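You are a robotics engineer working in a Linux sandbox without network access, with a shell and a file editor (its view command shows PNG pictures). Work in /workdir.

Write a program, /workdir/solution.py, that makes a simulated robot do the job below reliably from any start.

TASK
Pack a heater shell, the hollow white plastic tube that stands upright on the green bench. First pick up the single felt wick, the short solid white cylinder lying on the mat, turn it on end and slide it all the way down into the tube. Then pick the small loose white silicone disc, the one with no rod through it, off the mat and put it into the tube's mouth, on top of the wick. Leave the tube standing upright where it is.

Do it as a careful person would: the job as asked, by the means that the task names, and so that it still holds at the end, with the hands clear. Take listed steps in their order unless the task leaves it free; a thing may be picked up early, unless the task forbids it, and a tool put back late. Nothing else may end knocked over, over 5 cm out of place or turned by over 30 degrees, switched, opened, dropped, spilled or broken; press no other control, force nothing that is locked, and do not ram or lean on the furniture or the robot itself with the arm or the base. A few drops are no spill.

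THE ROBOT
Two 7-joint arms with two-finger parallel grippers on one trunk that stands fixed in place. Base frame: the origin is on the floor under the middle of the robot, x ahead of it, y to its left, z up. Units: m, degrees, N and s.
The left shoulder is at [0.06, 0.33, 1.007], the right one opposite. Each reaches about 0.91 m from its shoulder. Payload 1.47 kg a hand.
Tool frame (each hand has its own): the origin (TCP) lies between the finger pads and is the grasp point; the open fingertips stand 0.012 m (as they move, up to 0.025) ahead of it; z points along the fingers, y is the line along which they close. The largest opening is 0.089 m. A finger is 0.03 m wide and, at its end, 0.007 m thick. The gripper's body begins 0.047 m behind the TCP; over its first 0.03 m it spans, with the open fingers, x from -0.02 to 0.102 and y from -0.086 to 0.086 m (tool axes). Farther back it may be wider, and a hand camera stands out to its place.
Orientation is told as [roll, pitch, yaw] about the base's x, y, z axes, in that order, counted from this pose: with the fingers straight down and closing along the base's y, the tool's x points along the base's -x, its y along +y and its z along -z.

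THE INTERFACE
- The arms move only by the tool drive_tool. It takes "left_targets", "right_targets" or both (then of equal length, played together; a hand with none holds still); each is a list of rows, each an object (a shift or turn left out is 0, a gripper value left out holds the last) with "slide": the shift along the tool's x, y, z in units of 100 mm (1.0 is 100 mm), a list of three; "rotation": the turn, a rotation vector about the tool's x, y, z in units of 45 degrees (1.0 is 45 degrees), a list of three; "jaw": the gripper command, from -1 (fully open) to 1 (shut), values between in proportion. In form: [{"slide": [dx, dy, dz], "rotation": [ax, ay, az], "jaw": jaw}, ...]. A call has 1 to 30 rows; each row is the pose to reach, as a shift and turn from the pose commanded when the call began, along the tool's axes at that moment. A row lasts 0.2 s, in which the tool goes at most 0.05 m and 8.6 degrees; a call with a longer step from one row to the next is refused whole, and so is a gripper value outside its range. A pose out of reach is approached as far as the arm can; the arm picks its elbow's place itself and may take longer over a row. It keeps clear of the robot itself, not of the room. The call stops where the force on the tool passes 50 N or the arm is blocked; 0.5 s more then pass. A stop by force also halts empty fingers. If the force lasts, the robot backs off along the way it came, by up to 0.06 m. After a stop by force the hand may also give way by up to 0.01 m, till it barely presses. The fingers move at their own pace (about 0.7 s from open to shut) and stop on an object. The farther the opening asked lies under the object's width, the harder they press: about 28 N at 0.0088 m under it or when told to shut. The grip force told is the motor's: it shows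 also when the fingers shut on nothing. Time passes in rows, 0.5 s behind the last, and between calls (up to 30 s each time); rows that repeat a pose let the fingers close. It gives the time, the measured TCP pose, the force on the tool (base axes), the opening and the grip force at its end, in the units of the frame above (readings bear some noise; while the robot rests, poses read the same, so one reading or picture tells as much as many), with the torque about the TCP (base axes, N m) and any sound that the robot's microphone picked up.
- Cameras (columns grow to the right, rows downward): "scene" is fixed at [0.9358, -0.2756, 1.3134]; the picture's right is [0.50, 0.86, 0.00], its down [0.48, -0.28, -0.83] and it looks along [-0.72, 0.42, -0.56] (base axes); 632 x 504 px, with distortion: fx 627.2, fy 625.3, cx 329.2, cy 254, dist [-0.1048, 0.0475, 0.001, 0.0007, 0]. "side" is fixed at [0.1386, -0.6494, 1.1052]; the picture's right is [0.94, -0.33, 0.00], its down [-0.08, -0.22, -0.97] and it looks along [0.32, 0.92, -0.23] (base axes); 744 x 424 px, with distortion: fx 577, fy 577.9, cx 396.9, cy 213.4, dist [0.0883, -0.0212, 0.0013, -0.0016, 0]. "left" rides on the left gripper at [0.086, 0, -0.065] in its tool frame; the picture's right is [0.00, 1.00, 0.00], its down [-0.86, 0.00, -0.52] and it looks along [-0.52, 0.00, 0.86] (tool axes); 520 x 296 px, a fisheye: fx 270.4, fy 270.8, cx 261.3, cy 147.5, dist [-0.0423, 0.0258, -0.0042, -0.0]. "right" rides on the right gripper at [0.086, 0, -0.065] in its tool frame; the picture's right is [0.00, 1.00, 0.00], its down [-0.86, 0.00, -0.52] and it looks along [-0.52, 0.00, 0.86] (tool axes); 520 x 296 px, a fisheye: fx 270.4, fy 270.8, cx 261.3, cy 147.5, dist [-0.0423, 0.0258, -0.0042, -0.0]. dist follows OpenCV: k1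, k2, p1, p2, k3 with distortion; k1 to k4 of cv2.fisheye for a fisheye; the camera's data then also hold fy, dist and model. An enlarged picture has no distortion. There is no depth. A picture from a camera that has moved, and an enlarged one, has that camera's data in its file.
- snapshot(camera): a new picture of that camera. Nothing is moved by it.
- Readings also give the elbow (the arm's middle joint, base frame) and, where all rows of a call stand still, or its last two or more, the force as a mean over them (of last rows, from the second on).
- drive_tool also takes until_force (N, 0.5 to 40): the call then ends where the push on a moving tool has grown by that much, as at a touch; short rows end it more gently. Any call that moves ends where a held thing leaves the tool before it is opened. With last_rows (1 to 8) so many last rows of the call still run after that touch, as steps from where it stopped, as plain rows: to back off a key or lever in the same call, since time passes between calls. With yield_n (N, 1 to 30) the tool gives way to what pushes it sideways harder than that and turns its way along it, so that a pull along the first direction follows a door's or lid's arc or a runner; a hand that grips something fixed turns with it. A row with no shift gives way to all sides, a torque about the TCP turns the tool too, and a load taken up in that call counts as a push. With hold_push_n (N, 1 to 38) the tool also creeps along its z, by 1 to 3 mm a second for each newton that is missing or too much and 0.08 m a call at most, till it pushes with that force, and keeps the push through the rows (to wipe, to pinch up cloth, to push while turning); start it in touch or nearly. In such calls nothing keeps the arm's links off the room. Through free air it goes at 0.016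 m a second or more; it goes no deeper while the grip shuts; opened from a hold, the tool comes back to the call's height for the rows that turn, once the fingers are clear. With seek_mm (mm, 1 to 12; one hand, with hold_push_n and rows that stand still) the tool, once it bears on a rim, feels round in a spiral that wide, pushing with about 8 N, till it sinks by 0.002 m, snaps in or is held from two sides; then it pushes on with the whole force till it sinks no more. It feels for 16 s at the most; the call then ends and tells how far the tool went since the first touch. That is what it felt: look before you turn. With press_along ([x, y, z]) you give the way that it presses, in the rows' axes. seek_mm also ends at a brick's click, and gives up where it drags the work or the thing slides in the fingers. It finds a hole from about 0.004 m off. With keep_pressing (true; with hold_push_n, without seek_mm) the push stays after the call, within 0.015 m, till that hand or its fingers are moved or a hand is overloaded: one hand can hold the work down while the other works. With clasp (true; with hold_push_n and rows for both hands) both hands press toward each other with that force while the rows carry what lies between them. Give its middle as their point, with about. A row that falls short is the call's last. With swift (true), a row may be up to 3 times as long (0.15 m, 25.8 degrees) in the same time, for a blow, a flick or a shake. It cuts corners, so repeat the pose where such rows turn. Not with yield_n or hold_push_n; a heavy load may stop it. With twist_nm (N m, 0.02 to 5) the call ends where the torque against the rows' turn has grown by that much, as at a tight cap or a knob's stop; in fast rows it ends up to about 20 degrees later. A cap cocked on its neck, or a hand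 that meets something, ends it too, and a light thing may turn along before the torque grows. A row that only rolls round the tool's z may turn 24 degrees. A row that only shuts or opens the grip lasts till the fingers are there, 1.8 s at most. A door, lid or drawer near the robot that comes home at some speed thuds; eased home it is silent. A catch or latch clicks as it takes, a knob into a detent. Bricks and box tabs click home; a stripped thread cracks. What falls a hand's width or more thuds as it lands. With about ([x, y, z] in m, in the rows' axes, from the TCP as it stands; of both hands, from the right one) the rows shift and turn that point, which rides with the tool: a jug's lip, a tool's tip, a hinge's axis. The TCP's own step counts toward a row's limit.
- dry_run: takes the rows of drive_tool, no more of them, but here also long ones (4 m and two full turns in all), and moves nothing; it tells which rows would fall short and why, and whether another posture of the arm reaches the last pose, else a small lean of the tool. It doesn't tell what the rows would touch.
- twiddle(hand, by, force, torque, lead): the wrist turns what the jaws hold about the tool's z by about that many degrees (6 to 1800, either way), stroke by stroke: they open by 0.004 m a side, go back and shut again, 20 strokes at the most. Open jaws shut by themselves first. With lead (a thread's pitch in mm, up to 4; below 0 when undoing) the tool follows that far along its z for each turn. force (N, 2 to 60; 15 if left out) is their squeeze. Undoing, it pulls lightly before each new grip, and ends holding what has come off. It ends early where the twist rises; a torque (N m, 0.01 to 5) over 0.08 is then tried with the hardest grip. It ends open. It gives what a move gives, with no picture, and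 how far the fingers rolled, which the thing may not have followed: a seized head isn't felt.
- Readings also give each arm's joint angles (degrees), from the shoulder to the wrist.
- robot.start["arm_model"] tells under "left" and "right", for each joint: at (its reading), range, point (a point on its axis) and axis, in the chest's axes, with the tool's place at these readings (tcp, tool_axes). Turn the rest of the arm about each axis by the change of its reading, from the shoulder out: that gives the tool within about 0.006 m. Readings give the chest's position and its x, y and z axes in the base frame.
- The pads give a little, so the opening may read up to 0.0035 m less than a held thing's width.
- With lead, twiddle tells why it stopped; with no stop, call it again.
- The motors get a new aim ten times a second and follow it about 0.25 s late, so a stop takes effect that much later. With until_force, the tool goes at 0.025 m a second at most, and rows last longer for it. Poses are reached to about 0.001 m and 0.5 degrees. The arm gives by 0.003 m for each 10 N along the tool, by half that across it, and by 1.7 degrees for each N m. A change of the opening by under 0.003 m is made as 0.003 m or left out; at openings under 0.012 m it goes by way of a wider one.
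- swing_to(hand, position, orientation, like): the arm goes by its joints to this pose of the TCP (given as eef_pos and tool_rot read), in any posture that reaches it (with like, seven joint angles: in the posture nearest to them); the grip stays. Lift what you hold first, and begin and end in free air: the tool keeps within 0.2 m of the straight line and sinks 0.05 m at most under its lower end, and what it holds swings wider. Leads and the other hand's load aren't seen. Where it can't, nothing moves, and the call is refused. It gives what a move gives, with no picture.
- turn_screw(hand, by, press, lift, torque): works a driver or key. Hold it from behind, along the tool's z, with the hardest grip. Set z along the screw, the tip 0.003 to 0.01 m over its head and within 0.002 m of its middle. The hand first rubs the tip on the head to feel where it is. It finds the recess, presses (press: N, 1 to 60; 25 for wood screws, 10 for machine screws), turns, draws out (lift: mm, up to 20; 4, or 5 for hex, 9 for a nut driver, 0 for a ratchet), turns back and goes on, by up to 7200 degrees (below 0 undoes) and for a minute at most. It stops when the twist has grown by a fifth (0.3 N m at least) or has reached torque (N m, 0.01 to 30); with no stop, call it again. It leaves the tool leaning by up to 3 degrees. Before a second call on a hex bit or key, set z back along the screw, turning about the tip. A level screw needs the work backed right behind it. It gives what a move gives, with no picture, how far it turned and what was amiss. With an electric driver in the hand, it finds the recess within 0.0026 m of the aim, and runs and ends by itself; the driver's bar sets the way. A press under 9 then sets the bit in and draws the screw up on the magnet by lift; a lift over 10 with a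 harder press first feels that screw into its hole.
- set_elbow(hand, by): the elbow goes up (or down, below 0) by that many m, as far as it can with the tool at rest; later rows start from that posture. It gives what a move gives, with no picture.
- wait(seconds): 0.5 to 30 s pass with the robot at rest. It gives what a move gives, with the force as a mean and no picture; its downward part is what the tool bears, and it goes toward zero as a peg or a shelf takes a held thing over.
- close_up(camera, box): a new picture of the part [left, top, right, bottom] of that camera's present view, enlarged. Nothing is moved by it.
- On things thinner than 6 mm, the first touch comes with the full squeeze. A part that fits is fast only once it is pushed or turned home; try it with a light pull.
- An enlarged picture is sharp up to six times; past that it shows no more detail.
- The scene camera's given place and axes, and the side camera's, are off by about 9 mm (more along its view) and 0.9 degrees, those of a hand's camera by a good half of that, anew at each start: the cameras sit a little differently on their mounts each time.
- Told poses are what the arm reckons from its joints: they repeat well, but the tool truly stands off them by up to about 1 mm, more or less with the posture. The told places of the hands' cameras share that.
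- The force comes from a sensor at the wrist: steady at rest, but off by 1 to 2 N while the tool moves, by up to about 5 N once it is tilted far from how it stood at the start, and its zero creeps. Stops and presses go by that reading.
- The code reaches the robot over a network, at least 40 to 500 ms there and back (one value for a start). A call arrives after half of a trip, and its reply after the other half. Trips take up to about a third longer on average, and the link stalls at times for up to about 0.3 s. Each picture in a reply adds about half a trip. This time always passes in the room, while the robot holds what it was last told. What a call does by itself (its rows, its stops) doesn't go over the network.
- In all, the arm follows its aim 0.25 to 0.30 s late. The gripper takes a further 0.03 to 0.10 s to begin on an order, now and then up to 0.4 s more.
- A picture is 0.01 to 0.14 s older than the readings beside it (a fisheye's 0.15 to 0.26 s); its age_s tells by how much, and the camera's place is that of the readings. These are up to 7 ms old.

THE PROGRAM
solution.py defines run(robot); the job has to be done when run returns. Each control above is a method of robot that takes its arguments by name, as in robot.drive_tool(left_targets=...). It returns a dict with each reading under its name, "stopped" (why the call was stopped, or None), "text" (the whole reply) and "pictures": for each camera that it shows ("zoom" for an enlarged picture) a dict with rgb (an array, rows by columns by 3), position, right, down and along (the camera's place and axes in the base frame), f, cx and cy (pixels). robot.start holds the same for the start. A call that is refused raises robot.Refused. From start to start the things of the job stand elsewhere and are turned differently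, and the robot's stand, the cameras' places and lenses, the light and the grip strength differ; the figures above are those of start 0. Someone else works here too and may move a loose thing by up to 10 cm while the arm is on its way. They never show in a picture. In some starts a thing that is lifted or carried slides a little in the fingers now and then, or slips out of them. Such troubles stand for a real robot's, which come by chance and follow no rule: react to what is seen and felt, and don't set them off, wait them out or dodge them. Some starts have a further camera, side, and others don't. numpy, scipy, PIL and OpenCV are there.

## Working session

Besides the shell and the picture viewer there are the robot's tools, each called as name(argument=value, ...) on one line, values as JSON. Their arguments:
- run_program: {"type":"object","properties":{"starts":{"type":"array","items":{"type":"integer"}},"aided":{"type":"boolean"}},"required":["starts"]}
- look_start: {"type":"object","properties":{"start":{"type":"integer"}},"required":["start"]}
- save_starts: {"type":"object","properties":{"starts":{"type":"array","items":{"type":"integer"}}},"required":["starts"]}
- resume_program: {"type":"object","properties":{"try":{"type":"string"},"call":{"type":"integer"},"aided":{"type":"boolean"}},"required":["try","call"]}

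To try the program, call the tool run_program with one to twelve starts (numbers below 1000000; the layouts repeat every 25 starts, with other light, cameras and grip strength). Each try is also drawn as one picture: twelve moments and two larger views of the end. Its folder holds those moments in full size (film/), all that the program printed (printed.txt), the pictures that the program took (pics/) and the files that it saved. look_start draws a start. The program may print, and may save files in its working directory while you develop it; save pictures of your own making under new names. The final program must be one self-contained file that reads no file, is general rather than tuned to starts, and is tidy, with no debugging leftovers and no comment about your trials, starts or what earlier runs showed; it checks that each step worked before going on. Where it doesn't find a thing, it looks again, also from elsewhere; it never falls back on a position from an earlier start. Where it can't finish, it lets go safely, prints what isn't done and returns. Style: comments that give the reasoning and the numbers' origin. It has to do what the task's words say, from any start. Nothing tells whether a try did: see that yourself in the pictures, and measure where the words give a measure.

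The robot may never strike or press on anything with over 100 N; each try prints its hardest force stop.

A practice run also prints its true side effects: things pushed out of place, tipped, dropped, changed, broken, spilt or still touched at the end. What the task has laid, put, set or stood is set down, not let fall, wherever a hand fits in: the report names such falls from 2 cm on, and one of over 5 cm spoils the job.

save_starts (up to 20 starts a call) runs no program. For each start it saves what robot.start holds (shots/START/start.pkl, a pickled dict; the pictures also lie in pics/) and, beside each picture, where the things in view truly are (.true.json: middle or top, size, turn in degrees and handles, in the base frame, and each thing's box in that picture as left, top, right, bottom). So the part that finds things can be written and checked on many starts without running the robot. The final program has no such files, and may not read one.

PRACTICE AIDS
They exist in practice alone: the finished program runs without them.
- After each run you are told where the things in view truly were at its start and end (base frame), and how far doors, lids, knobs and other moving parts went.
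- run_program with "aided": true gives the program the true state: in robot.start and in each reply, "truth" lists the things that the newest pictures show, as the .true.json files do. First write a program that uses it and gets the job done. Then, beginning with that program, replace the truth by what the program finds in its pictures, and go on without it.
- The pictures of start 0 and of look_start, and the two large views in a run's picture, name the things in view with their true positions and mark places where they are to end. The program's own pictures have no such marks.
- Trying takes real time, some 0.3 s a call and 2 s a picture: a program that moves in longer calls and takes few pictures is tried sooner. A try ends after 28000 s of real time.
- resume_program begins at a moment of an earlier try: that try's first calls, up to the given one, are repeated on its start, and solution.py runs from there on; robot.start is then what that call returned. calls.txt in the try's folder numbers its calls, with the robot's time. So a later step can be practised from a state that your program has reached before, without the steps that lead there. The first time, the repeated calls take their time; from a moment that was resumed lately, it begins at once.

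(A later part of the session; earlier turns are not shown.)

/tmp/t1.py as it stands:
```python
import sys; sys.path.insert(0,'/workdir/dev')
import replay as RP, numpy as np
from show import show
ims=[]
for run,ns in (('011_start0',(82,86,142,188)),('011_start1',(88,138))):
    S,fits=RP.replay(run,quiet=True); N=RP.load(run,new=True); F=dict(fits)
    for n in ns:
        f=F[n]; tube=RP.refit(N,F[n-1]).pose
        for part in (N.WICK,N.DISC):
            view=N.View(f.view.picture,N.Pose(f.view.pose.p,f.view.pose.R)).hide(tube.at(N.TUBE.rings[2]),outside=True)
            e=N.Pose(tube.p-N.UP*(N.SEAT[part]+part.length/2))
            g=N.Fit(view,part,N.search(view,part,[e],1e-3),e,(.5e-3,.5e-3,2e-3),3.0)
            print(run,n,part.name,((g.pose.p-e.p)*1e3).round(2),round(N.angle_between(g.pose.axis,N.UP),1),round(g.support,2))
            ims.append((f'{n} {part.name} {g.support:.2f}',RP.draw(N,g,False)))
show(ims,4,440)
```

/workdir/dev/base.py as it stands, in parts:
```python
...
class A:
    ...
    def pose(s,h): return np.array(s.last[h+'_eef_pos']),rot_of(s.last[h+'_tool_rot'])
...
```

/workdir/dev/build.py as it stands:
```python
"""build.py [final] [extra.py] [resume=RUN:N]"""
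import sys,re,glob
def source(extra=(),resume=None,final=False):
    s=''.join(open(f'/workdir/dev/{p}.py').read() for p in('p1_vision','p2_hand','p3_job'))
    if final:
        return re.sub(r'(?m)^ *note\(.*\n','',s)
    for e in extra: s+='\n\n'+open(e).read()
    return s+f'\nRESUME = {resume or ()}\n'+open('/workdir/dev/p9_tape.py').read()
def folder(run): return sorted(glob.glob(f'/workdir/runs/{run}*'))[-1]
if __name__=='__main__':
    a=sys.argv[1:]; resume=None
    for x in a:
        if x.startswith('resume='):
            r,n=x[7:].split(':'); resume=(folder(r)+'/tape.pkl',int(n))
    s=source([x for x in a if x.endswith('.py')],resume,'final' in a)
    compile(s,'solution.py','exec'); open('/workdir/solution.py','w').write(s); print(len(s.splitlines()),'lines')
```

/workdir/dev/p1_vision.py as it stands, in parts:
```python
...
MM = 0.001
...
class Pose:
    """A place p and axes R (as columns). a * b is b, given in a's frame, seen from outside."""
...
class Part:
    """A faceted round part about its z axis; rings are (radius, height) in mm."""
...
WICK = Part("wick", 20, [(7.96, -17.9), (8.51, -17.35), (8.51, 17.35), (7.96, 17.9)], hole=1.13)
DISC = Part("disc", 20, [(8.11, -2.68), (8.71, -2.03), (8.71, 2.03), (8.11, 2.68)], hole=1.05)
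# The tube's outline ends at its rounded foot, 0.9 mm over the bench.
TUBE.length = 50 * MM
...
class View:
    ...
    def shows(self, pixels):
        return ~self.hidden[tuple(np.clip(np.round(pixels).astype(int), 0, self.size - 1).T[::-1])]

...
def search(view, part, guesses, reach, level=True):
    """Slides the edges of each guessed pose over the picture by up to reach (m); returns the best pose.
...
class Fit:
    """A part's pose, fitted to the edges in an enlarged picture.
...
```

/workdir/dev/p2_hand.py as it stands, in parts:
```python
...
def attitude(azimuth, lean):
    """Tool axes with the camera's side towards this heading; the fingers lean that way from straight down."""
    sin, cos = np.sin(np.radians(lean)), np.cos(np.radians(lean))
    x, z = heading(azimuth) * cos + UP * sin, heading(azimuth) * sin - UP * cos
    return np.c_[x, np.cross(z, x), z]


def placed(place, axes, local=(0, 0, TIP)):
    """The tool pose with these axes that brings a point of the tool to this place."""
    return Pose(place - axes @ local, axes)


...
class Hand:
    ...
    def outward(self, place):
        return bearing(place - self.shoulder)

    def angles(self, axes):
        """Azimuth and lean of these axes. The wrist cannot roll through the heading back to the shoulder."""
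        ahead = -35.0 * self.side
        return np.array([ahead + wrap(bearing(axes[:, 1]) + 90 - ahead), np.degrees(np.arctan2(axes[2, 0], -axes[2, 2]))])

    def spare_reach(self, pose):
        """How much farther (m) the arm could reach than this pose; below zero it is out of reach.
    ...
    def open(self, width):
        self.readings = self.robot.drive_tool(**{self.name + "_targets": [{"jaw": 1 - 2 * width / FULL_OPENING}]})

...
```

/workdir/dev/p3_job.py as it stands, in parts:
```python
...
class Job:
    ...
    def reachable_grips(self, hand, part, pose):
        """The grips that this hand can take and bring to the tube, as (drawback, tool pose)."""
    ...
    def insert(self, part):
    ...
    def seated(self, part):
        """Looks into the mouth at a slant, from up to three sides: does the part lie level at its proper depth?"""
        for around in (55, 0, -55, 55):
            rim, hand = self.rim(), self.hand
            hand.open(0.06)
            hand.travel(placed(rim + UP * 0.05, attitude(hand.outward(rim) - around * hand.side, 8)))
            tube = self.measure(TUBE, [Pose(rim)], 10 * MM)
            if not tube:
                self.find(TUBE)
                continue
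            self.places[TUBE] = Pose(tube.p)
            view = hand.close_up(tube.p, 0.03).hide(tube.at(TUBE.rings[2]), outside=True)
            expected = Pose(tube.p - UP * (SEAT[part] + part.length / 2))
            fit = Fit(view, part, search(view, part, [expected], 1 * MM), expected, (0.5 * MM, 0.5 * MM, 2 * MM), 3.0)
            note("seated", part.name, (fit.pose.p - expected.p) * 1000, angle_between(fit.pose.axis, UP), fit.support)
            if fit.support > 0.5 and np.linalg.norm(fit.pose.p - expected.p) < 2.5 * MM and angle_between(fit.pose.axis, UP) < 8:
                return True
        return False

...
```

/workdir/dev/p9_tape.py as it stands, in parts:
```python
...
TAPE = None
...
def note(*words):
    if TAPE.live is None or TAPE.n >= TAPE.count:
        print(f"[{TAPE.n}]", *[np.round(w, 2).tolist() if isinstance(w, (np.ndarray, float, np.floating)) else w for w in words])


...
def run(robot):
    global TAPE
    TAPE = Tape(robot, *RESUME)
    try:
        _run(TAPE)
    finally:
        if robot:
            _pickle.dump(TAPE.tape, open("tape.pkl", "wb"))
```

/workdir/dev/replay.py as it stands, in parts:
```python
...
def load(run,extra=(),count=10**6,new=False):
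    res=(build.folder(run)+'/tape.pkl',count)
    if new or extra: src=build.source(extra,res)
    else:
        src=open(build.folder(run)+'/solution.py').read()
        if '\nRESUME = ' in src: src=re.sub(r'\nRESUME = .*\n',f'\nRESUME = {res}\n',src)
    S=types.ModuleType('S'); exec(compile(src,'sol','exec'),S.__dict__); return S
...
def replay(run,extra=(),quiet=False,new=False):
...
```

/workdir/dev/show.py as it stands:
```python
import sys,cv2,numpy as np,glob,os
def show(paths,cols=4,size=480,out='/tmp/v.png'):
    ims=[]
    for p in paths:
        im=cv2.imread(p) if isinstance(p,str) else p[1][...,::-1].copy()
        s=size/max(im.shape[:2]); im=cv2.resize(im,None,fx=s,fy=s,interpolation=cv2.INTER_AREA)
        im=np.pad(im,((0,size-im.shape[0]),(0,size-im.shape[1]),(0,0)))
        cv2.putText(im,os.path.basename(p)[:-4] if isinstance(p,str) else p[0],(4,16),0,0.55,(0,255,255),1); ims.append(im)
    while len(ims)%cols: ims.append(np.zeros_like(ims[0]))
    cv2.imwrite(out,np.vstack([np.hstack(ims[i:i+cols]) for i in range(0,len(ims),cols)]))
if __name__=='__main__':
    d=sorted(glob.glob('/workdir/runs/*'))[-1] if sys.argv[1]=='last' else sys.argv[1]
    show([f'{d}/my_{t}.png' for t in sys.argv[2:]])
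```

View /tmp/v.png

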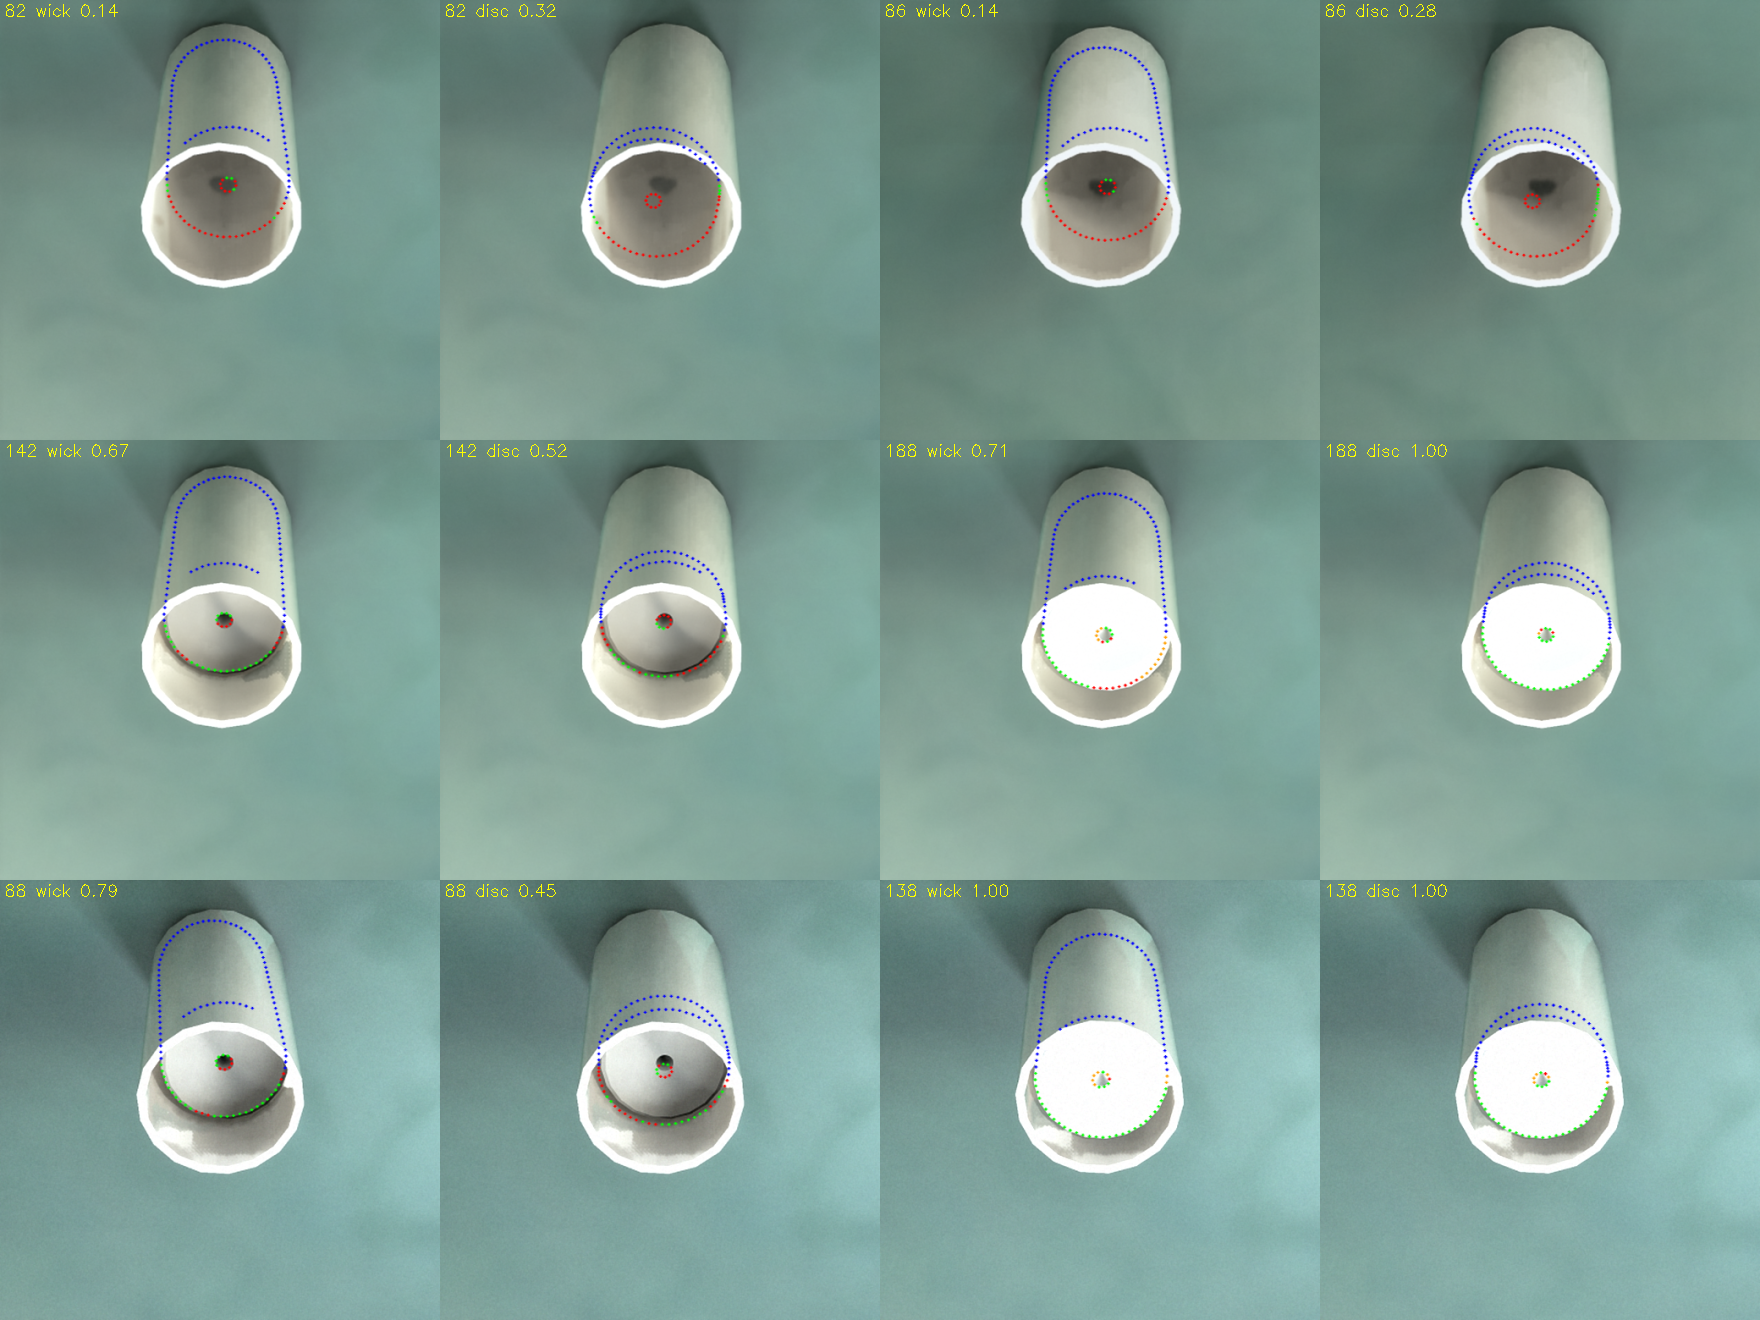

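```bash
cd /workdir && sed -i 's/for part in (N.WICK,N.DISC):/E=N.Part("wick",20,[(7.96,-17.9),(7.96,-17.35),(7.96,17.35),(7.96,17.9)],hole=1.13); N.SEAT[E]=0.012\n        for part in (E,):/' /tmp/t1.py && python3 /tmp/t1.py
```

```text
011_start0 82 wick [ 0.03 -0.3   0.29] 3.6 0.23
011_start0 86 wick [-0.25 -0.22  0.44] 3.6 0.22
011_start0 142 wick [-0.   -0.18  0.33] 0.9 1.0
011_start0 188 wick [-0.18 -0.18  1.21] 2.3 0.18
011_start1 88 wick [ 0.36 -0.14  0.22] 1.5 1.0
011_start1 138 wick [-0.45 -0.18  7.13] 2.6 0.71
```

```bash
cd /workdir && python3 - <<'EOF'
def rep(a,b):
    global s
    assert s.count(a)==1,(s.count(a),a)
    s=s.replace(a,b)
p='/workdir/dev/p1_vision.py'; s=open(p).read()
rep('''# The tube's outline ends''','''# Down in the tube the wick's chamfer lies in shadow, and only its flat end shows.
SUNK_WICK = Part("wick", 20, [(7.96, z) for z in (-17.9, -17.35, 17.35, 17.9)], hole=1.13)
# The tube's outline ends''')
open(p,'w').write(s)
p='/workdir/dev/p3_job.py'; s=open(p).read()
rep('''            fit = Fit(view, part, search(view, part, [expected], 1 * MM), expected, (0.5 * MM, 0.5 * MM, 2 * MM), 3.0)
''','''            shape = SUNK_WICK if part is WICK else part
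            fit = Fit(view, shape, search(view, shape, [expected], 1 * MM), expected, (0.5 * MM, 0.5 * MM, 2 * MM), 3.0)
''')
rep('''fit.support > 0.5 and np.linalg.norm(fit.pose.p - expected.p) < 2.5 * MM''','''fit.support > 0.7 and np.linalg.norm(fit.pose.p - expected.p) < 2 * MM''')
open(p,'w').write(s)
p='/workdir/dev/p9_tape.py'; s=open(p).read()
rep('''        print(f"[{TAPE.n}]", *[np.round(w, 2).tolist() if isinstance(w, (np.ndarray, float, np.floating)) else w for w in words])
''','''        LOG.append(" ".join(str(x) for x in [f"[{TAPE.n}]"] + [np.round(w, 2).tolist() if isinstance(w, (np.ndarray, float, np.floating)) else w for w in words]))
        if TAPE.live is None:
            _print(LOG[-1])


LOG = []
_print = print


def print(*words):
    LOG.append(f"[{TAPE.n}] >>> " + " ".join(map(str, words)))
    _print(f"[{TAPE.n}]", *words)
''')
rep('''            _pickle.dump(TAPE.tape, open("tape.pkl", "wb"))
''','''            _pickle.dump(TAPE.tape, open("tape.pkl", "wb"))
            open("log.txt", "w").write("\\n".join(LOG) + "\\n")
''')
open(p,'w').write(s)
EOF
python3 dev/build.py && python3 dev/replay.py 011_start1 new | head -40
```

```text
1037 lines
[9] measure tube [515.85, 18.99, 778.54] [0.02, 0.03, 1.0] 0.3
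[10] measure tube [619.43, 52.47, 798.26] [-0.0, -0.01, 1.0] 0.96
[14] measure wick [513.24, 17.22, 754.96] [-0.71, 0.7, 0.0] 1.0
[18] measure tube [618.97, 52.61, 796.0] [0.0, -0.01, 1.0] 0.97
[21] measure tube [618.3, 47.68, 800.47] [-0.0, 0.0, 1.0] 0.99
[24] measure tube [615.1, 49.72, 800.1] [0.0, 0.0, 1.0] 0.98
[27] measure tube [615.05, 50.33, 799.6] [-0.0, 0.0, 1.0] 0.98
[30] measure tube [615.26, 50.0, 800.66] [-0.0, 0.0, 1.0] 1.0
[30] calibrated 5 [-0.8, 4.21, -1.64] [-0.45, 0.19, 0.71] [615.05, 50.18, 799.95] 1.2
[36] measure wick [508.68, 13.85, 757.83] [-0.7, 0.71, -0.01] 1.0
[36] grip right [-45.25, -7.0] 2.42
[40] measure wick [509.29, 14.44, 758.66] [-0.7, 0.71, 0.0] 1.0
[43] floor -0.54
[46] measure wick [509.54, 14.11, 758.72] [-0.7, 0.71, 0.0] 0.91
[46] misjudged [0.0, 0.0, -0.75]
[48] settle [0.04, -0.03, -0.39]
[49] gripped 14.0 4.2
[49] held [-19.23, -0.0, 21.39] 82.6
[54] in hand [-20.26, -0.08, 21.45] 81.59 0.85 0.81 0.52
[55] rim [0.75, 0.61, 0.69] 0.96 part at [-1.67, -100.37, 17.22]
[59] in hand [-20.36, -0.06, 21.5] 81.62 0.86 0.81 0.55
[60] rim [-0.77, -0.17, 0.21] 1.0 part at [0.58, 1.48, 10.29]
[62] settle [-0.32, 1.33, -0.6]
[64] settle [-0.22, 0.93, -0.5]
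[65] TAPE DIVERGES at 65 drive_tool close_up
```

run_program(starts=[42,55,57,60])

```text
start 42: the program ran to its end; ended at 178 s after 139 calls; force stops 0; side effects: none; picture: runs/012_start42/film.png
truly, at the start (base frame, m): fibre wick middle [0.509, 0.085, 0.758], turned 45.0 degrees; first shell bore top [0.615, 0.12, 0.752], turned -45.0 degrees; plastic shell middle [0.615, 0.12, 0.775], turned -45.0 degrees; sleeve tub lid middle [0.707, 0.283, 0.798], turned -44.0 degrees
truly, at the end (base frame, m): fibre wick middle [0.615, 0.121, 0.77], turned 176.0 degrees; first shell bore top [0.615, 0.12, 0.752], turned -45.0 degrees; silicone disc middle [0.737, 0.164, 0.753], turned -75.0 degrees
truly, parts that move: middle third small parts cabinet drawer slides from 0 (shut) to 125 (open) mm: 0 at the start, 0 to 0 on the way, 0 at the end; bottom third small parts cabinet drawer slides from 0 (shut) to 125 (open) mm: 0 at the start, 0 to 0 on the way, 0 at the end; middle second small parts cabinet drawer slides from 0 (shut) to 125 (open) mm: 0 at the start, 0 to 0 on the way, 0 at the end; middle right small parts cabinet drawer slides from 0 (shut) to 125 (open) mm: 0 at the start, 0 to 0 on the way, 0 at the end; top third small parts cabinet drawer slides from 0 (shut) to 125 (open) mm: 0 at the start, 0 to 0 on the way, 0 at the end; bottom second small parts cabinet drawer slides from 0 (shut) to 125 (open) mm: 0 at the start, 0 to 0 on the way, 0 at the end; bottom right small parts cabinet drawer slides from 0 (shut) to 125 (open) mm: 0 at the start, 0 to 0 on the way, 0 at the end; top right small parts cabinet drawer slides from 0 (shut) to 125 (open) mm: 0 at the start, 0 to 0 on the way, 0 at the end
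[87] While packing the disc: the right arm stopped: the pose was not reached
[89] While packing the disc: the right arm stopped: the pose was not reached
[103] While packing the disc: the right arm stopped: the pose was not reached
[105] While packing the disc: the right arm stopped: the pose was not reached
[119] While packing the disc: the right arm stopped: the pose was not reached
[121] While packing the disc: the right arm stopped: the pose was not reached
[135] While packing the disc: the right arm stopped: the pose was not reached
[137] While packing the disc: the right arm stopped: the pose was not reached
[138] Not done: the wick is in the tube, but the disc is not seen lying on it.

start 55: the program ran to its end; ended at 229 s after 138 calls; force stops 0; side effects: none; picture: runs/012_start55/film.png
truly, at the start (base frame, m): fibre wick middle [0.438, 0.014, 0.758], turned 45.0 degrees; first shell bore top [0.544, 0.049, 0.752], turned -45.0 degrees; silicone disc middle [0.597, 0.105, 0.753], turned -141.0 degrees; sleeve tub lid middle [0.637, 0.212, 0.798], turned -44.0 degrees; sleeve tub middle [0.637, 0.212, 0.775], turned -44.0 degrees; plastic shell middle [0.544, 0.049, 0.775], turned -45.0 degrees; plastic shell middle [0.669, 0.45, 0.869], turned 45.0 degrees; top left small parts cabinet drawer middle [0.7, 0.481, 0.984], slid to 0.0 (shut 0.0, open 0.125); top second small parts cabinet drawer middle [0.768, 0.413, 0.984], slid to 0.0 (shut 0.0, open 0.125); plastic shell middle [0.69, 0.472, 0.869], turned 49.0 degrees; middle left small parts cabinet drawer middle [0.7, 0.481, 0.887], slid to 0.0 (shut 0.0, open 0.125); middle second small parts cabinet drawer middle [0.768, 0.413, 0.887], slid to 0.0 (shut 0.0, open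 0.125); top third small parts cabinet drawer middle [0.837, 0.344, 0.984], slid to 0.0 (shut 0.0, open 0.125); plastic shell middle [0.711, 0.493, 0.869], turned 53.0 degrees; middle third small parts cabinet drawer middle [0.837, 0.344, 0.887], slid to 0.0 (shut 0.0, open 0.125); bottom left small parts cabinet drawer middle [0.7, 0.481, 0.79], slid to 0.0 (shut 0.0, open 0.125)
truly, at the end (base frame, m): fibre wick middle [0.544, 0.05, 0.77], turned 176.0 degrees; first shell bore top [0.544, 0.049, 0.752], turned -45.0 degrees; silicone disc middle [0.544, 0.049, 0.791], turned -142.0 degrees; top left small parts cabinet drawer middle [0.7, 0.481, 0.984], slid to 0.0 (shut 0.0, open 0.125); plastic shell middle [0.669, 0.45, 0.869], turned 45.0 degrees; plastic shell middle [0.69, 0.472, 0.869], turned 49.0 degrees; middle left small parts cabinet drawer middle [0.7, 0.481, 0.887], slid to 0.0 (shut 0.0, open 0.125); top second small parts cabinet drawer middle [0.768, 0.413, 0.984], slid to 0.0 (shut 0.0, open 0.125); plastic shell middle [0.711, 0.493, 0.869], turned 53.0 degrees
truly, parts that move: top left small parts cabinet drawer slides from 0 (shut) to 125 (open) mm: 0 at the start, 0 to 0 on the way, 0 at the end; top second small parts cabinet drawer slides from 0 (shut) to 125 (open) mm: 0 at the start, 0 to 0 on the way, 0 at the end; middle left small parts cabinet drawer slides from 0 (shut) to 125 (open) mm: 0 at the start, 0 to 0 on the way, 0 at the end; middle second small parts cabinet drawer slides from 0 (shut) to 125 (open) mm: 0 at the start, 0 to 0 on the way, 0 at the end; top third small parts cabinet drawer slides from 0 (shut) to 125 (open) mm: 0 at the start, 0 to 0 on the way, 0 at the end; middle third small parts cabinet drawer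 slides from 0 (shut) to 125 (open) mm: 0 at the start, 0 to 0 on the way, 0 at the end; bottom left small parts cabinet drawer slides from 0 (shut) to 125 (open) mm: 0 at the start, 0 to 0 on the way, 0 at the end; bottom third small parts cabinet drawer slides from 0 (shut) to 125 (open) mm: 0 at the start, 0 to 0 on the way, 0 at the end
[137] Done: the wick is at the bottom of the tube and the disc lies on it.

start 57: the program ran to its end; ended at 151 s after 123 calls; force stops 0; side effects: none; picture: runs/012_start57/film.png
truly, at the start (base frame, m): fibre wick middle [0.544, 0.05, 0.758], turned 45.0 degrees; first shell bore top [0.651, 0.085, 0.752], turned -45.0 degrees
truly, at the end (base frame, m): fibre wick middle [0.65, 0.085, 0.77], turned 176.0 degrees; first shell bore top [0.651, 0.085, 0.752], turned -45.0 degrees; silicone disc middle [0.65, 0.085, 0.791], turned -72.0 degrees
truly, parts that move: middle third small parts cabinet drawer slides from 0 (shut) to 125 (open) mm: 0 at the start, 0 to 0 on the way, 0 at the end; top third small parts cabinet drawer slides from 0 (shut) to 125 (open) mm: 0 at the start, 0 to 0 on the way, 0 at the end; middle second small parts cabinet drawer slides from 0 (shut) to 125 (open) mm: 0 at the start, 0 to 0 on the way, 0 at the end; middle right small parts cabinet drawer slides from 0 (shut) to 125 (open) mm: 0 at the start, 0 to 0 on the way, 0 at the end; bottom third small parts cabinet drawer slides from 0 (shut) to 125 (open) mm: 0 at the start, 0 to 0 on the way, 0 at the end; bottom right small parts cabinet drawer slides from 0 (shut) to 125 (open) mm: 0 at the start, 0 to 0 on the way, 0 at the end; bottom second small parts cabinet drawer slides from 0 (shut) to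 125 (open) mm: 0 at the start, 0 to 0 on the way, 0 at the end; top second small parts cabinet drawer slides from 0 (shut) to 125 (open) mm: 0 at the start, 0 to 0 on the way, 0 at the end
[122] Done: the wick is at the bottom of the tube and the disc lies on it.

start 60: the program ran to its end; ended at 232 s after 130 calls; force stops 0; side effects: none; picture: runs/012_start60/film.png
truly, at the start (base frame, m): fibre wick middle [0.509, 0.014, 0.758], turned 45.0 degrees; first shell bore top [0.615, 0.05, 0.752], turned -45.0 degrees; plastic shell middle [0.615, 0.05, 0.775], turned -45.0 degrees; sleeve tub lid middle [0.707, 0.212, 0.798], turned -44.0 degrees; sleeve tub middle [0.707, 0.212, 0.775], turned -44.0 degrees
truly, at the end (base frame, m): fibre wick middle [0.616, 0.05, 0.77], turned 171.0 degrees; first shell bore top [0.615, 0.05, 0.752], turned -45.0 degrees; silicone disc middle [0.615, 0.05, 0.791], turned 42.0 degrees; top left small parts cabinet drawer middle [0.77, 0.482, 0.984], slid to 0.0 (shut 0.0, open 0.125)
truly, parts that move: top left small parts cabinet drawer slides from 0 (shut) to 125 (open) mm: 0 at the start, 0 to 0 on the way, 0 at the end; middle third small parts cabinet drawer slides from 0 (shut) to 125 (open) mm: 0 at the start, 0 to 0 on the way, 0 at the end; bottom third small parts cabinet drawer slides from 0 (shut) to 125 (open) mm: 0 at the start, 0 to 0 on the way, 0 at the end; middle right small parts cabinet drawer slides from 0 (shut) to 125 (open) mm: 0 at the start, 0 to 0 on the way, 0 at the end; middle second small parts cabinet drawer slides from 0 (shut) to 125 (open) mm: 0 at the start, 0 to 0 on the way, 0 at the end; bottom right small parts cabinet drawer slides from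 0 (shut) to 125 (open) mm: 0 at the start, 0 to 0 on the way, 0 at the end
[129] Done: the wick is at the bottom of the tube and the disc lies on it.
```

```bash
cd /workdir && cat runs/012_start42/log.txt; sed -n 80,92p runs/012_start42/calls.txt | cut -c1-300; cat dev/joints.py
```

```text
[9] measure tube [507.97, 91.82, 766.16] [0.05, -0.05, 1.0] 0.22
[10] measure tube [617.48, 125.37, 795.53] [-0.0, -0.0, 1.0] 0.92
[14] measure wick [509.9, 91.28, 748.77] [-0.71, 0.7, 0.08] 1.0
[18] measure tube [616.3, 125.44, 794.73] [-0.0, -0.0, 1.0] 0.98
[21] measure tube [619.23, 122.47, 800.29] [-0.0, -0.0, 1.0] 0.98
[24] measure tube [615.25, 120.29, 799.8] [-0.0, -0.0, 1.0] 0.98
[27] measure tube [615.49, 121.08, 799.9] [0.0, 0.0, 1.0] 1.0
[27] calibrated 4 [3.06, 4.28, -4.09] [-0.47, 0.05, 0.42] [615.33, 120.52, 800.83] 0.86
[33] measure wick [508.96, 84.49, 758.73] [-0.71, 0.71, -0.01] 0.99
[33] grip right [-44.94, -7.0] 2.57
[37] measure wick [509.73, 84.31, 759.65] [-0.71, 0.71, -0.0] 1.0
[40] floor -0.04
[43] measure wick [509.8, 84.62, 759.38] [-0.71, 0.71, 0.0] 0.84
[43] misjudged [0.0, 0.0, -0.92]
[45] settle [-0.01, -0.15, 0.4]
[46] gripped 13.6 5.9
[46] held [-19.39, -0.0, 22.06] 83.0
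[51] in hand [-19.51, -0.08, 21.1] 83.47 0.92 0.8 0.54
[52] rim [-0.03, 0.26, 0.11] 0.96 part at [6.71, -100.75, 17.77]
[56] in hand [-19.53, -0.09, 21.12] 83.47 0.85 0.8 0.56
[57] rim [-0.29, -0.28, 0.52] 0.96 part at [0.3, -0.36, 11.7]
[59] settle [0.22, -0.18, -0.39]
[60] in hand [-19.54, -0.09, 21.12] 83.5 0.89 0.8 0.59
[64] in hand [-19.59, 0.18, 21.21] 83.37 0.77 0.8 0.57
[64] entered 20.73 of 21.95 False [-0.04, 0.15] [-15.8, 76.6, 56.7, 83.8, 48.3, 40.8, -130.5]
[71] measure tube [615.09, 120.68, 800.15] [-0.0, 0.0, 1.0] 1.0
[72] seated wick [-0.03, -0.15, -0.1] 0.66 0.95
[80] measure disc [774.32, -295.56, 752.72] [0.02, -0.02, 1.0] 0.24
[84] measure disc [737.77, 162.89, 751.7] [-0.0, 0.02, 1.0] 1.0
[87] >>> While packing the disc: the right arm stopped: the pose was not reached
[89] >>> While packing the disc: the right arm stopped: the pose was not reached
[100] measure disc [737.28, 163.12, 751.65] [-0.0, 0.02, 1.0] 1.0
[103] >>> While packing the disc: the right arm stopped: the pose was not reached
[105] >>> While packing the disc: the right arm stopped: the pose was not reached
[116] measure disc [737.52, 163.37, 751.72] [-0.0, 0.02, 1.0] 1.0
[119] >>> While packing the disc: the right arm stopped: the pose was not reached
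[121] >>> While packing the disc: the right arm stopped: the pose was not reached
[132] measure disc [737.48, 163.06, 751.68] [-0.01, 0.02, 1.0] 1.0
[135] >>> While packing the disc: the right arm stopped: the pose was not reached
[137] >>> While packing the disc: the right arm stopped: the pose was not reached
[138] >>> Not done: the wick is in the tube, but the disc is not seen lying on it.
80 101.7 s close_up
81 104.5 s drive_tool
82 105.6 s wait
83 105.6 s snapshot
84 105.8 s close_up
85 108.4 s drive_tool
86 109.3 s swing_to
87 112.0 s drive_tool
88 112.8 s drive_tool
89 113.8 s drive_tool
90 114.6 s drive_tool
91 117.0 s drive_tool
92 118.0 s wait
import pickle,sys; sys.path.insert(0,'/workdir/dev'); import build
t=pickle.load(open(build.folder(sys.argv[1])+'/tape.pkl','rb'))
lo,hi=(int(sys.argv[2]) if len(sys.argv)>2 else 0),(int(sys.argv[3]) if len(sys.argv)>3 else 10**6)
for n,(name,kw,r) in enumerate(t):
    if name not in('drive_tool','swing_to','set_elbow') or not lo<=n<=hi: continue
    h=kw.get('hand') or ('left' if 'left_targets' in kw else 'right')
    print(n,h[0],len(kw.get(h+'_targets',[])),r['time'],r[h+'_eef_pos'],r[h+'_tool_rot'],[round(j) for j in r[h+'_joint angles']],[round(x,2) for x in r[h+'_elbow']],r[h+'_width'],r[h+'_finger_force'],(r['stopped'] or '')[:60])
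```

```bash
cd /workdir && for s in 55 57 60; do echo == $s; grep -v "measure\|settle" runs/012_start$s/log.txt; done
```

```text
== 55
[35] calibrated 5 [-0.98, 5.01, 6.3] [0.22, -0.38, 0.45] [544.19, 49.94, 800.05] 1.26
[41] grip right [-45.15, -7.0] 2.55
[48] floor -0.04
[51] misjudged [0.0, 0.0, -0.12]
[54] gripped 13.2 5.7
[54] held [-19.42, -0.0, 21.42] 83.1
[59] in hand [-19.59, -0.14, 21.37] 83.0 0.9 0.79 0.55
[60] rim [-0.07, -0.57, 0.54] 0.82 part at [5.45, -99.02, 18.05]
[64] in hand [-19.55, -0.15, 21.35] 82.98 0.92 0.78 0.56
[65] rim [0.06, 0.47, -0.08] 1.0 part at [-0.33, -0.21, 11.67]
[68] in hand [-19.57, -0.15, 21.36] 82.98 0.93 0.78 0.58
[72] in hand [-20.05, 0.02, 22.01] 82.46 0.76 0.79 0.57
[72] entered 20.61 of 21.91 False [-0.27, 1.11] [-39.1, 80.2, 67.7, 110.8, 34.8, 28.4, -129.5]
[80] seated wick [-0.36, 0.03, -0.25] 1.44 1.0
[92] grip right [40.0, 20.0] 0.03
[99] floor 0.08
[102] misjudged [0.0, 0.0, 0.05]
[105] gripped 17.6 8.0
[105] held [-13.07, 0.0, 25.19] 20.1
[109] in hand [-13.17, -0.13, 25.05] 20.4 1.0 1.0 0.75
[110] rim [0.23, -0.17, -0.54] 0.96 part at [-40.38, -30.73, 18.34]
[114] in hand [-13.17, -0.16, 25.08] 20.3 0.98 1.0 0.76
[115] rim [-0.13, 0.16, 0.34] 1.0 part at [0.31, -0.23, 11.85]
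[126] in hand [-13.1, -0.14, 25.0] 20.32 0.94 1.0 0.77
[129] in hand [-13.68, -0.17, 25.5] 21.21 0.96 1.01 0.75
[129] entered 2.51 of 1.95 False [0.01, 0.07] [24.5, 28.0, 13.8, 111.9, -15.2, 21.0, 10.8]
[137] seated disc [0.02, -0.07, -0.08] 0.41 1.0
[137] >>> Done: the wick is at the bottom of the tube and the disc lies on it.
== 57
[27] calibrated 4 [0.18, -0.89, 6.68] [-0.02, 0.2, -0.14] [650.89, 84.62, 799.83] 1.34
[33] grip right [-44.76, -7.0] 2.43
[40] floor 0.16
[43] misjudged [0.0, 0.0, 0.19]
[46] gripped 12.9 6.2
[46] held [-19.62, 0.0, 21.71] 83.2
[51] in hand [-19.67, 0.02, 20.57] 83.64 0.95 0.77 0.58
[52] rim [-0.1, 0.2, -1.27] 0.97 part at [0.27, -101.8, 19.52]
[56] in hand [-19.65, -0.0, 20.61] 83.6 0.9 0.77 0.54
[57] rim [0.23, -0.1, 0.61] 0.97 part at [-0.52, 0.77, 10.91]
[62] in hand [-19.63, 0.0, 20.59] 83.62 0.92 0.76 0.55
[66] in hand [-18.23, 0.16, 18.3] 86.47 0.73 0.75 0.73
[66] entered 18.8 of 21.87 False [-0.03, -1.28] [-23.2, 85.5, 66.1, 83.0, 30.3, 35.7, -121.1]
[74] seated wick [-0.36, 0.18, 0.13] 1.1 0.84
[85] grip right [60.0, 20.0] 0.64
[92] floor 0.18
[95] misjudged [0.0, 0.0, -0.24]
[98] gripped 17.5 10.9
[98] held [-12.56, -0.0, 24.96] 19.8
[102] in hand [-12.82, -0.0, 25.65] 20.34 1.0 1.01 0.85
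[103] rim [0.3, 0.32, 0.0] 0.97 part at [-41.53, -29.28, 17.61]
[107] in hand [-12.71, 0.01, 25.55] 20.29 0.94 1.01 0.76
[108] rim [-0.06, -0.11, -0.82] 0.95 part at [-0.05, 0.43, 12.66]
[111] in hand [-12.49, 0.01, 25.35] 20.05 1.0 1.0 0.82
[114] in hand [-12.98, 0.02, 25.77] 20.67 0.96 1.01 0.8
[114] entered 1.44 of 1.97 True [0.17, 0.24] [32.5, 45.9, 3.6, 80.2, -5.2, 34.0, 3.2]
[122] seated disc [-0.35, -0.25, 0.05] 0.55 1.0
[122] >>> Done: the wick is at the bottom of the tube and the disc lies on it.
== 60
[30] calibrated 5 [-0.54, 1.55, -0.71] [-0.19, 0.34, -0.58] [615.19, 49.41, 799.93] 0.97
[36] grip right [-44.95, -7.0] 2.41
[43] floor -0.34
[46] misjudged [0.0, 0.0, -0.46]
[49] gripped 13.6 6.2
[49] held [-19.21, -0.0, 21.84] 83.0
[54] in hand [-19.08, -0.18, 21.64] 82.86 0.9 0.8 0.54
[55] rim [-0.09, 0.69, 0.02] 0.94 part at [-1.4, -100.68, 18.0]
[59] in hand [-19.1, -0.16, 21.64] 82.88 0.92 0.8 0.56
[60] rim [-0.17, -0.13, 0.21] 0.91 part at [0.34, 0.27, 11.7]
[67] in hand [-19.15, -0.16, 21.67] 82.9 0.92 0.8 0.57
[71] in hand [-19.86, 0.1, 22.6] 82.2 0.78 0.81 0.56
[71] entered 20.71 of 21.51 False [-0.2, 0.72] [-8.7, 56.6, 30.2, 93.3, 79.6, 58.0, -144.7]
[79] seated wick [0.34, 0.12, 0.25] 1.58 1.0
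[90] grip right [-30.0, 20.0] 14.03
[97] floor -0.22
[100] misjudged [0.0, 0.0, 0.04]
[103] gripped 17.7 8.1
[103] held [-12.62, -0.0, 25.27] 19.6
[107] in hand [-12.79, -0.08, 25.29] 20.02 1.0 1.0 0.76
[108] rim [-0.08, 0.45, 0.08] 0.97 part at [-41.06, -28.41, 17.73]
[112] in hand [-12.86, -0.1, 25.37] 20.06 0.96 1.0 0.74
[113] rim [0.23, -0.19, 0.11] 1.0 part at [-0.0, 0.14, 11.98]
[118] in hand [-12.78, -0.1, 25.3] 19.94 0.94 1.0 0.79
[121] in hand [-13.22, -0.09, 25.67] 20.48 0.92 1.01 0.78
[121] entered 2.19 of 2.14 False [0.01, 0.44] [42.6, 37.2, -9.4, 95.7, 10.6, 28.1, -6.6]
[129] seated disc [-0.03, 0.43, 0.01] 0.24 1.0
[129] >>> Done: the wick is at the bottom of the tube and the disc lies on it.
```

View /workdir/runs/012_start42/film.png

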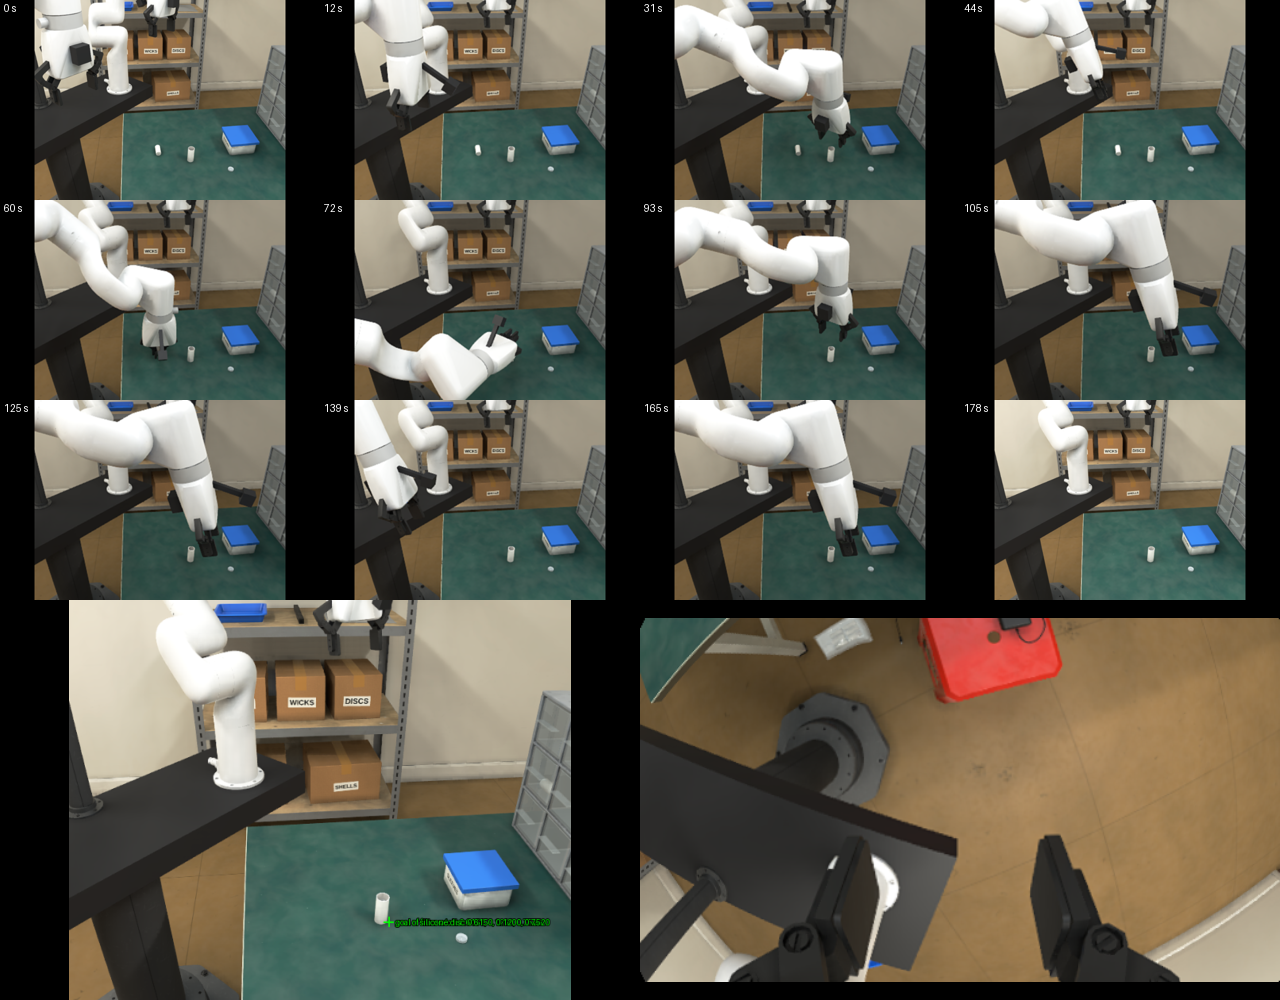

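```bash
cd /workdir && python3 dev/joints.py 012_start42 73 92; python3 - <<'EOF'
import sys,pickle; sys.path.insert(0,'dev')
import replay as RP, numpy as np
t=pickle.load(open('runs/012_start42/tape.pkl','rb'))
print(t[87][2]['text'][:700]); print(t[87][1]['right_targets'][-1]); print(t[89][2]['text'][:300]); print(t[89][1])
S,f=RP.replay('012_start42',quiet=True)
class R: start=S.TAPE.start; Refused=RuntimeError
j=S.Job(R); j.places[S.TUBE]=S.Pose([.615,.12,.8]); pose=S.Pose([.7375,.163,.7527])
for h in j.hands:
    print(h.name,h.shoulder,[(h.angles(t.R).round().tolist(),round(d,1),round(h.spare_reach(t)*1e3)) for d,t in j.reachable_grips(h,S.DISC,pose)][:12])
    print(h.spare_reach(S.placed(np.r_[pose.p[:2],S.BENCH+.33],S.attitude(h.outward(pose.p),19),h.mount.p)))
EOF
for s in 55 60; do echo; cut -d' ' -f2 runs/012_start$s/calls.txt | awk 'NR>1&&$1-p>6{print NR, p, $1} {p=$1}'; done
```

```text
73 r 1 94.1 [0.6149, 0.1169, 0.8754] [-0.1, 7.8, -85.9] [32, 54, 9, 52, -1, 70, -56] [0.28, -0.18, 1.14] 0.06 0.1 
74 r 13 97.3 [0.6047, -0.0729, 0.9875] [-0.2, 19.2, -155.1] [29, 12, -4, 106, 1, 44, -1] [0.16, -0.28, 1.28] 0.06 0.0 
77 r 6 100.4 [0.4774, -0.1317, 0.9881] [0.1, 19.0, -155.0] [32, -15, -6, 135, -3, 41, 3] [0.04, -0.35, 1.3] 0.06 0.1 
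81 r 10 104.5 [0.7319, -0.0132, 0.9878] [0.1, 18.9, -155.0] [28, 44, -5, 57, 4, 61, -1] [0.27, -0.22, 1.18] 0.06 0.1 
85 r 9 108.4 [0.4947, -0.1271, 1.0068] [0.2, 0.3, -154.9] [30, 0, -5, 110, 0, 69, 0] [0.11, -0.31, 1.3] 0.06 0.0 
86 r 0 109.3 [0.4951, -0.1269, 1.0067] [0.2, 0.2, -154.9] [30, 0, -5, 110, 0, 70, 0] [0.11, -0.31, 1.3] 0.06 0.1 
87 r 11 112.0 [0.6823, 0.1222, 0.9884] [-0.1, 18.3, -144.7] [35, 61, 5, 26, -5, 75, 2] [0.29, -0.16, 1.1] 0.06 0.2 
88 r 1 112.8 [0.683, 0.1216, 0.9878] [-0.1, 18.3, -144.7] [35, 61, 5, 26, -5, 75, 2] [0.29, -0.16, 1.1] 0.06 0.0 
89 r 3 113.8 [0.6831, 0.1231, 0.9874] [-0.1, 18.4, -144.2] [35, 62, 5, 24, -5, 76, 1] [0.29, -0.16, 1.1] 0.06 0.0 
90 r 1 114.6 [0.6832, 0.123, 0.9871] [-0.1, 18.4, -144.2] [35, 62, 5, 24, -5, 76, 1] [0.29, -0.16, 1.1] 0.06 0.2 
91 r 8 117.0 [0.6045, -0.0728, 0.9869] [-0.2, 19.1, -155.1] [23, 11, 2, 106, 0, 44, 1] [0.16, -0.28, 1.28] 0.06 0.1 
time: 112.0
left_eef_pos: [0.3498, 0.4001, 1.0995]
left_tool_rot: [-0.1, 9.9, 159.9]
left_contact_force: [-0.3, 0.6, 0.6]
left_wrist_torque: [-0.07, -0.02, -0.01]
left_width: 0.0888
left_finger_force: 0.1
left_joint angles: [-1.0, -42.8, -11.0, 132.7, -2.7, 80.9, -29.6]
left_elbow: [-0.1011, 0.337, 1.2569]
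right_eef_pos: [0.6823, 0.1222, 0.9884]
right_tool_rot: [-0.1, 18.3, -144.7]
right_contact_force: [-0.1, 0.0, 0.2]
right_wrist_torque: [0.0, -0.01, 0.01]
right_width: 0.06
right_finger_force: 0.2
right_joint angles: [34.9, 61.3, 5.0, 25.5, -4.9, 75.0, 1.8]
right_elbow: [0.2889, -0.1649, 1.1021]
right hand out of reach, approached as far as the arm can: row 10 (row 10: the arm is stretched;
{'slide': [2.853497016598041, -1.514083271063398, 0.19720366179889925], 'rotation': [0.04507726847380825, 0.4169289446322248, -0.23982397017149973]}
time: 113.8
left_eef_pos: [0.3499, 0.4, 1.0994]
left_tool_rot: [-0.1, 9.9, 159.9]
left_contact_force: [-0.4, 0.4, 0.7]
left_wrist_torque: [-0.05, -0.04, 0.0]
left_width: 0.0888
left_finger_force: 0.2
left_joint angles: [-1.0, -42.7, -11.0, 132.7, -2.7, 80.9, -29.6]
left_elbow: [-0.1011, 0.337, 1.256
{'right_targets': [{'slide': [0.0, 0.0, 0.0], 'rotation': [-1.6283286590732385e-17, 3.533949646070574e-17, -3.357648895379386e-17]}, {'slide': [0.10121504960911687, -0.03494763486230068, 0.04198805932700278], 'rotation': [0.002961099995964179, 0.015541930452899087, -0.015370983591057947]}, {'slide': [0.10121504960911687, -0.03494763486230068, 0.04198805932700278], 'rotation': [0.002961099995964179, 0.015541930452899087, -0.015370983591057947]}]}
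right [ 0.0601 -0.33    1.0071] [([30.0, 33.0], np.float64(14.5), 9), ([40.0, 33.0], np.float64(14.3), 9)]
-0.005024335580609773
left [0.0601 0.33   1.0071] [([0.0, 20.0], np.float64(0.4), 101), ([10.0, 20.0], np.float64(0.7), 97), ([20.0, 20.0], np.float64(1.0), 90), ([30.0, 20.0], np.float64(1.3), 81), ([40.0, 20.0], np.float64(1.6), 71), ([50.0, 20.0], np.float64(1.9), 58), ([60.0, 20.0], np.float64(2.2), 45), ([70.0, 20.0], np.float64(4.8), 31), ([-100.0, 20.0], np.float64(5.9), 28), ([-90.0, 20.0], np.float64(2.3), 42), ([-80.0, 20.0], np.float64(2.0), 56), ([-70.0, 20.0], np.float64(1.7), 68)]
0.12684265283899532
```

```bash
cd /workdir && for s in 55 60; do echo; awk '$1+0>0{if($2-p>4.5)print $1, p, $2, $4; p=$2}' runs/012_start$s/calls.txt; done; python3 dev/replay.py 012_start55 59 137
```

```text
1  4.8 drive_tool
3 6.8 11.8 drive_tool
27 41.5 46.8 drive_tool
56 91.9 97.1 drive_tool
69 111.8 117.1 drive_tool
138 224.2 229.0 drive_tool

1  4.9 drive_tool
3 6.9 12.0 drive_tool
22 38.5 43.9 drive_tool
51 91.7 96.8 drive_tool
68 121.5 126.9 drive_tool
130 226.5 231.7 drive_tool
```

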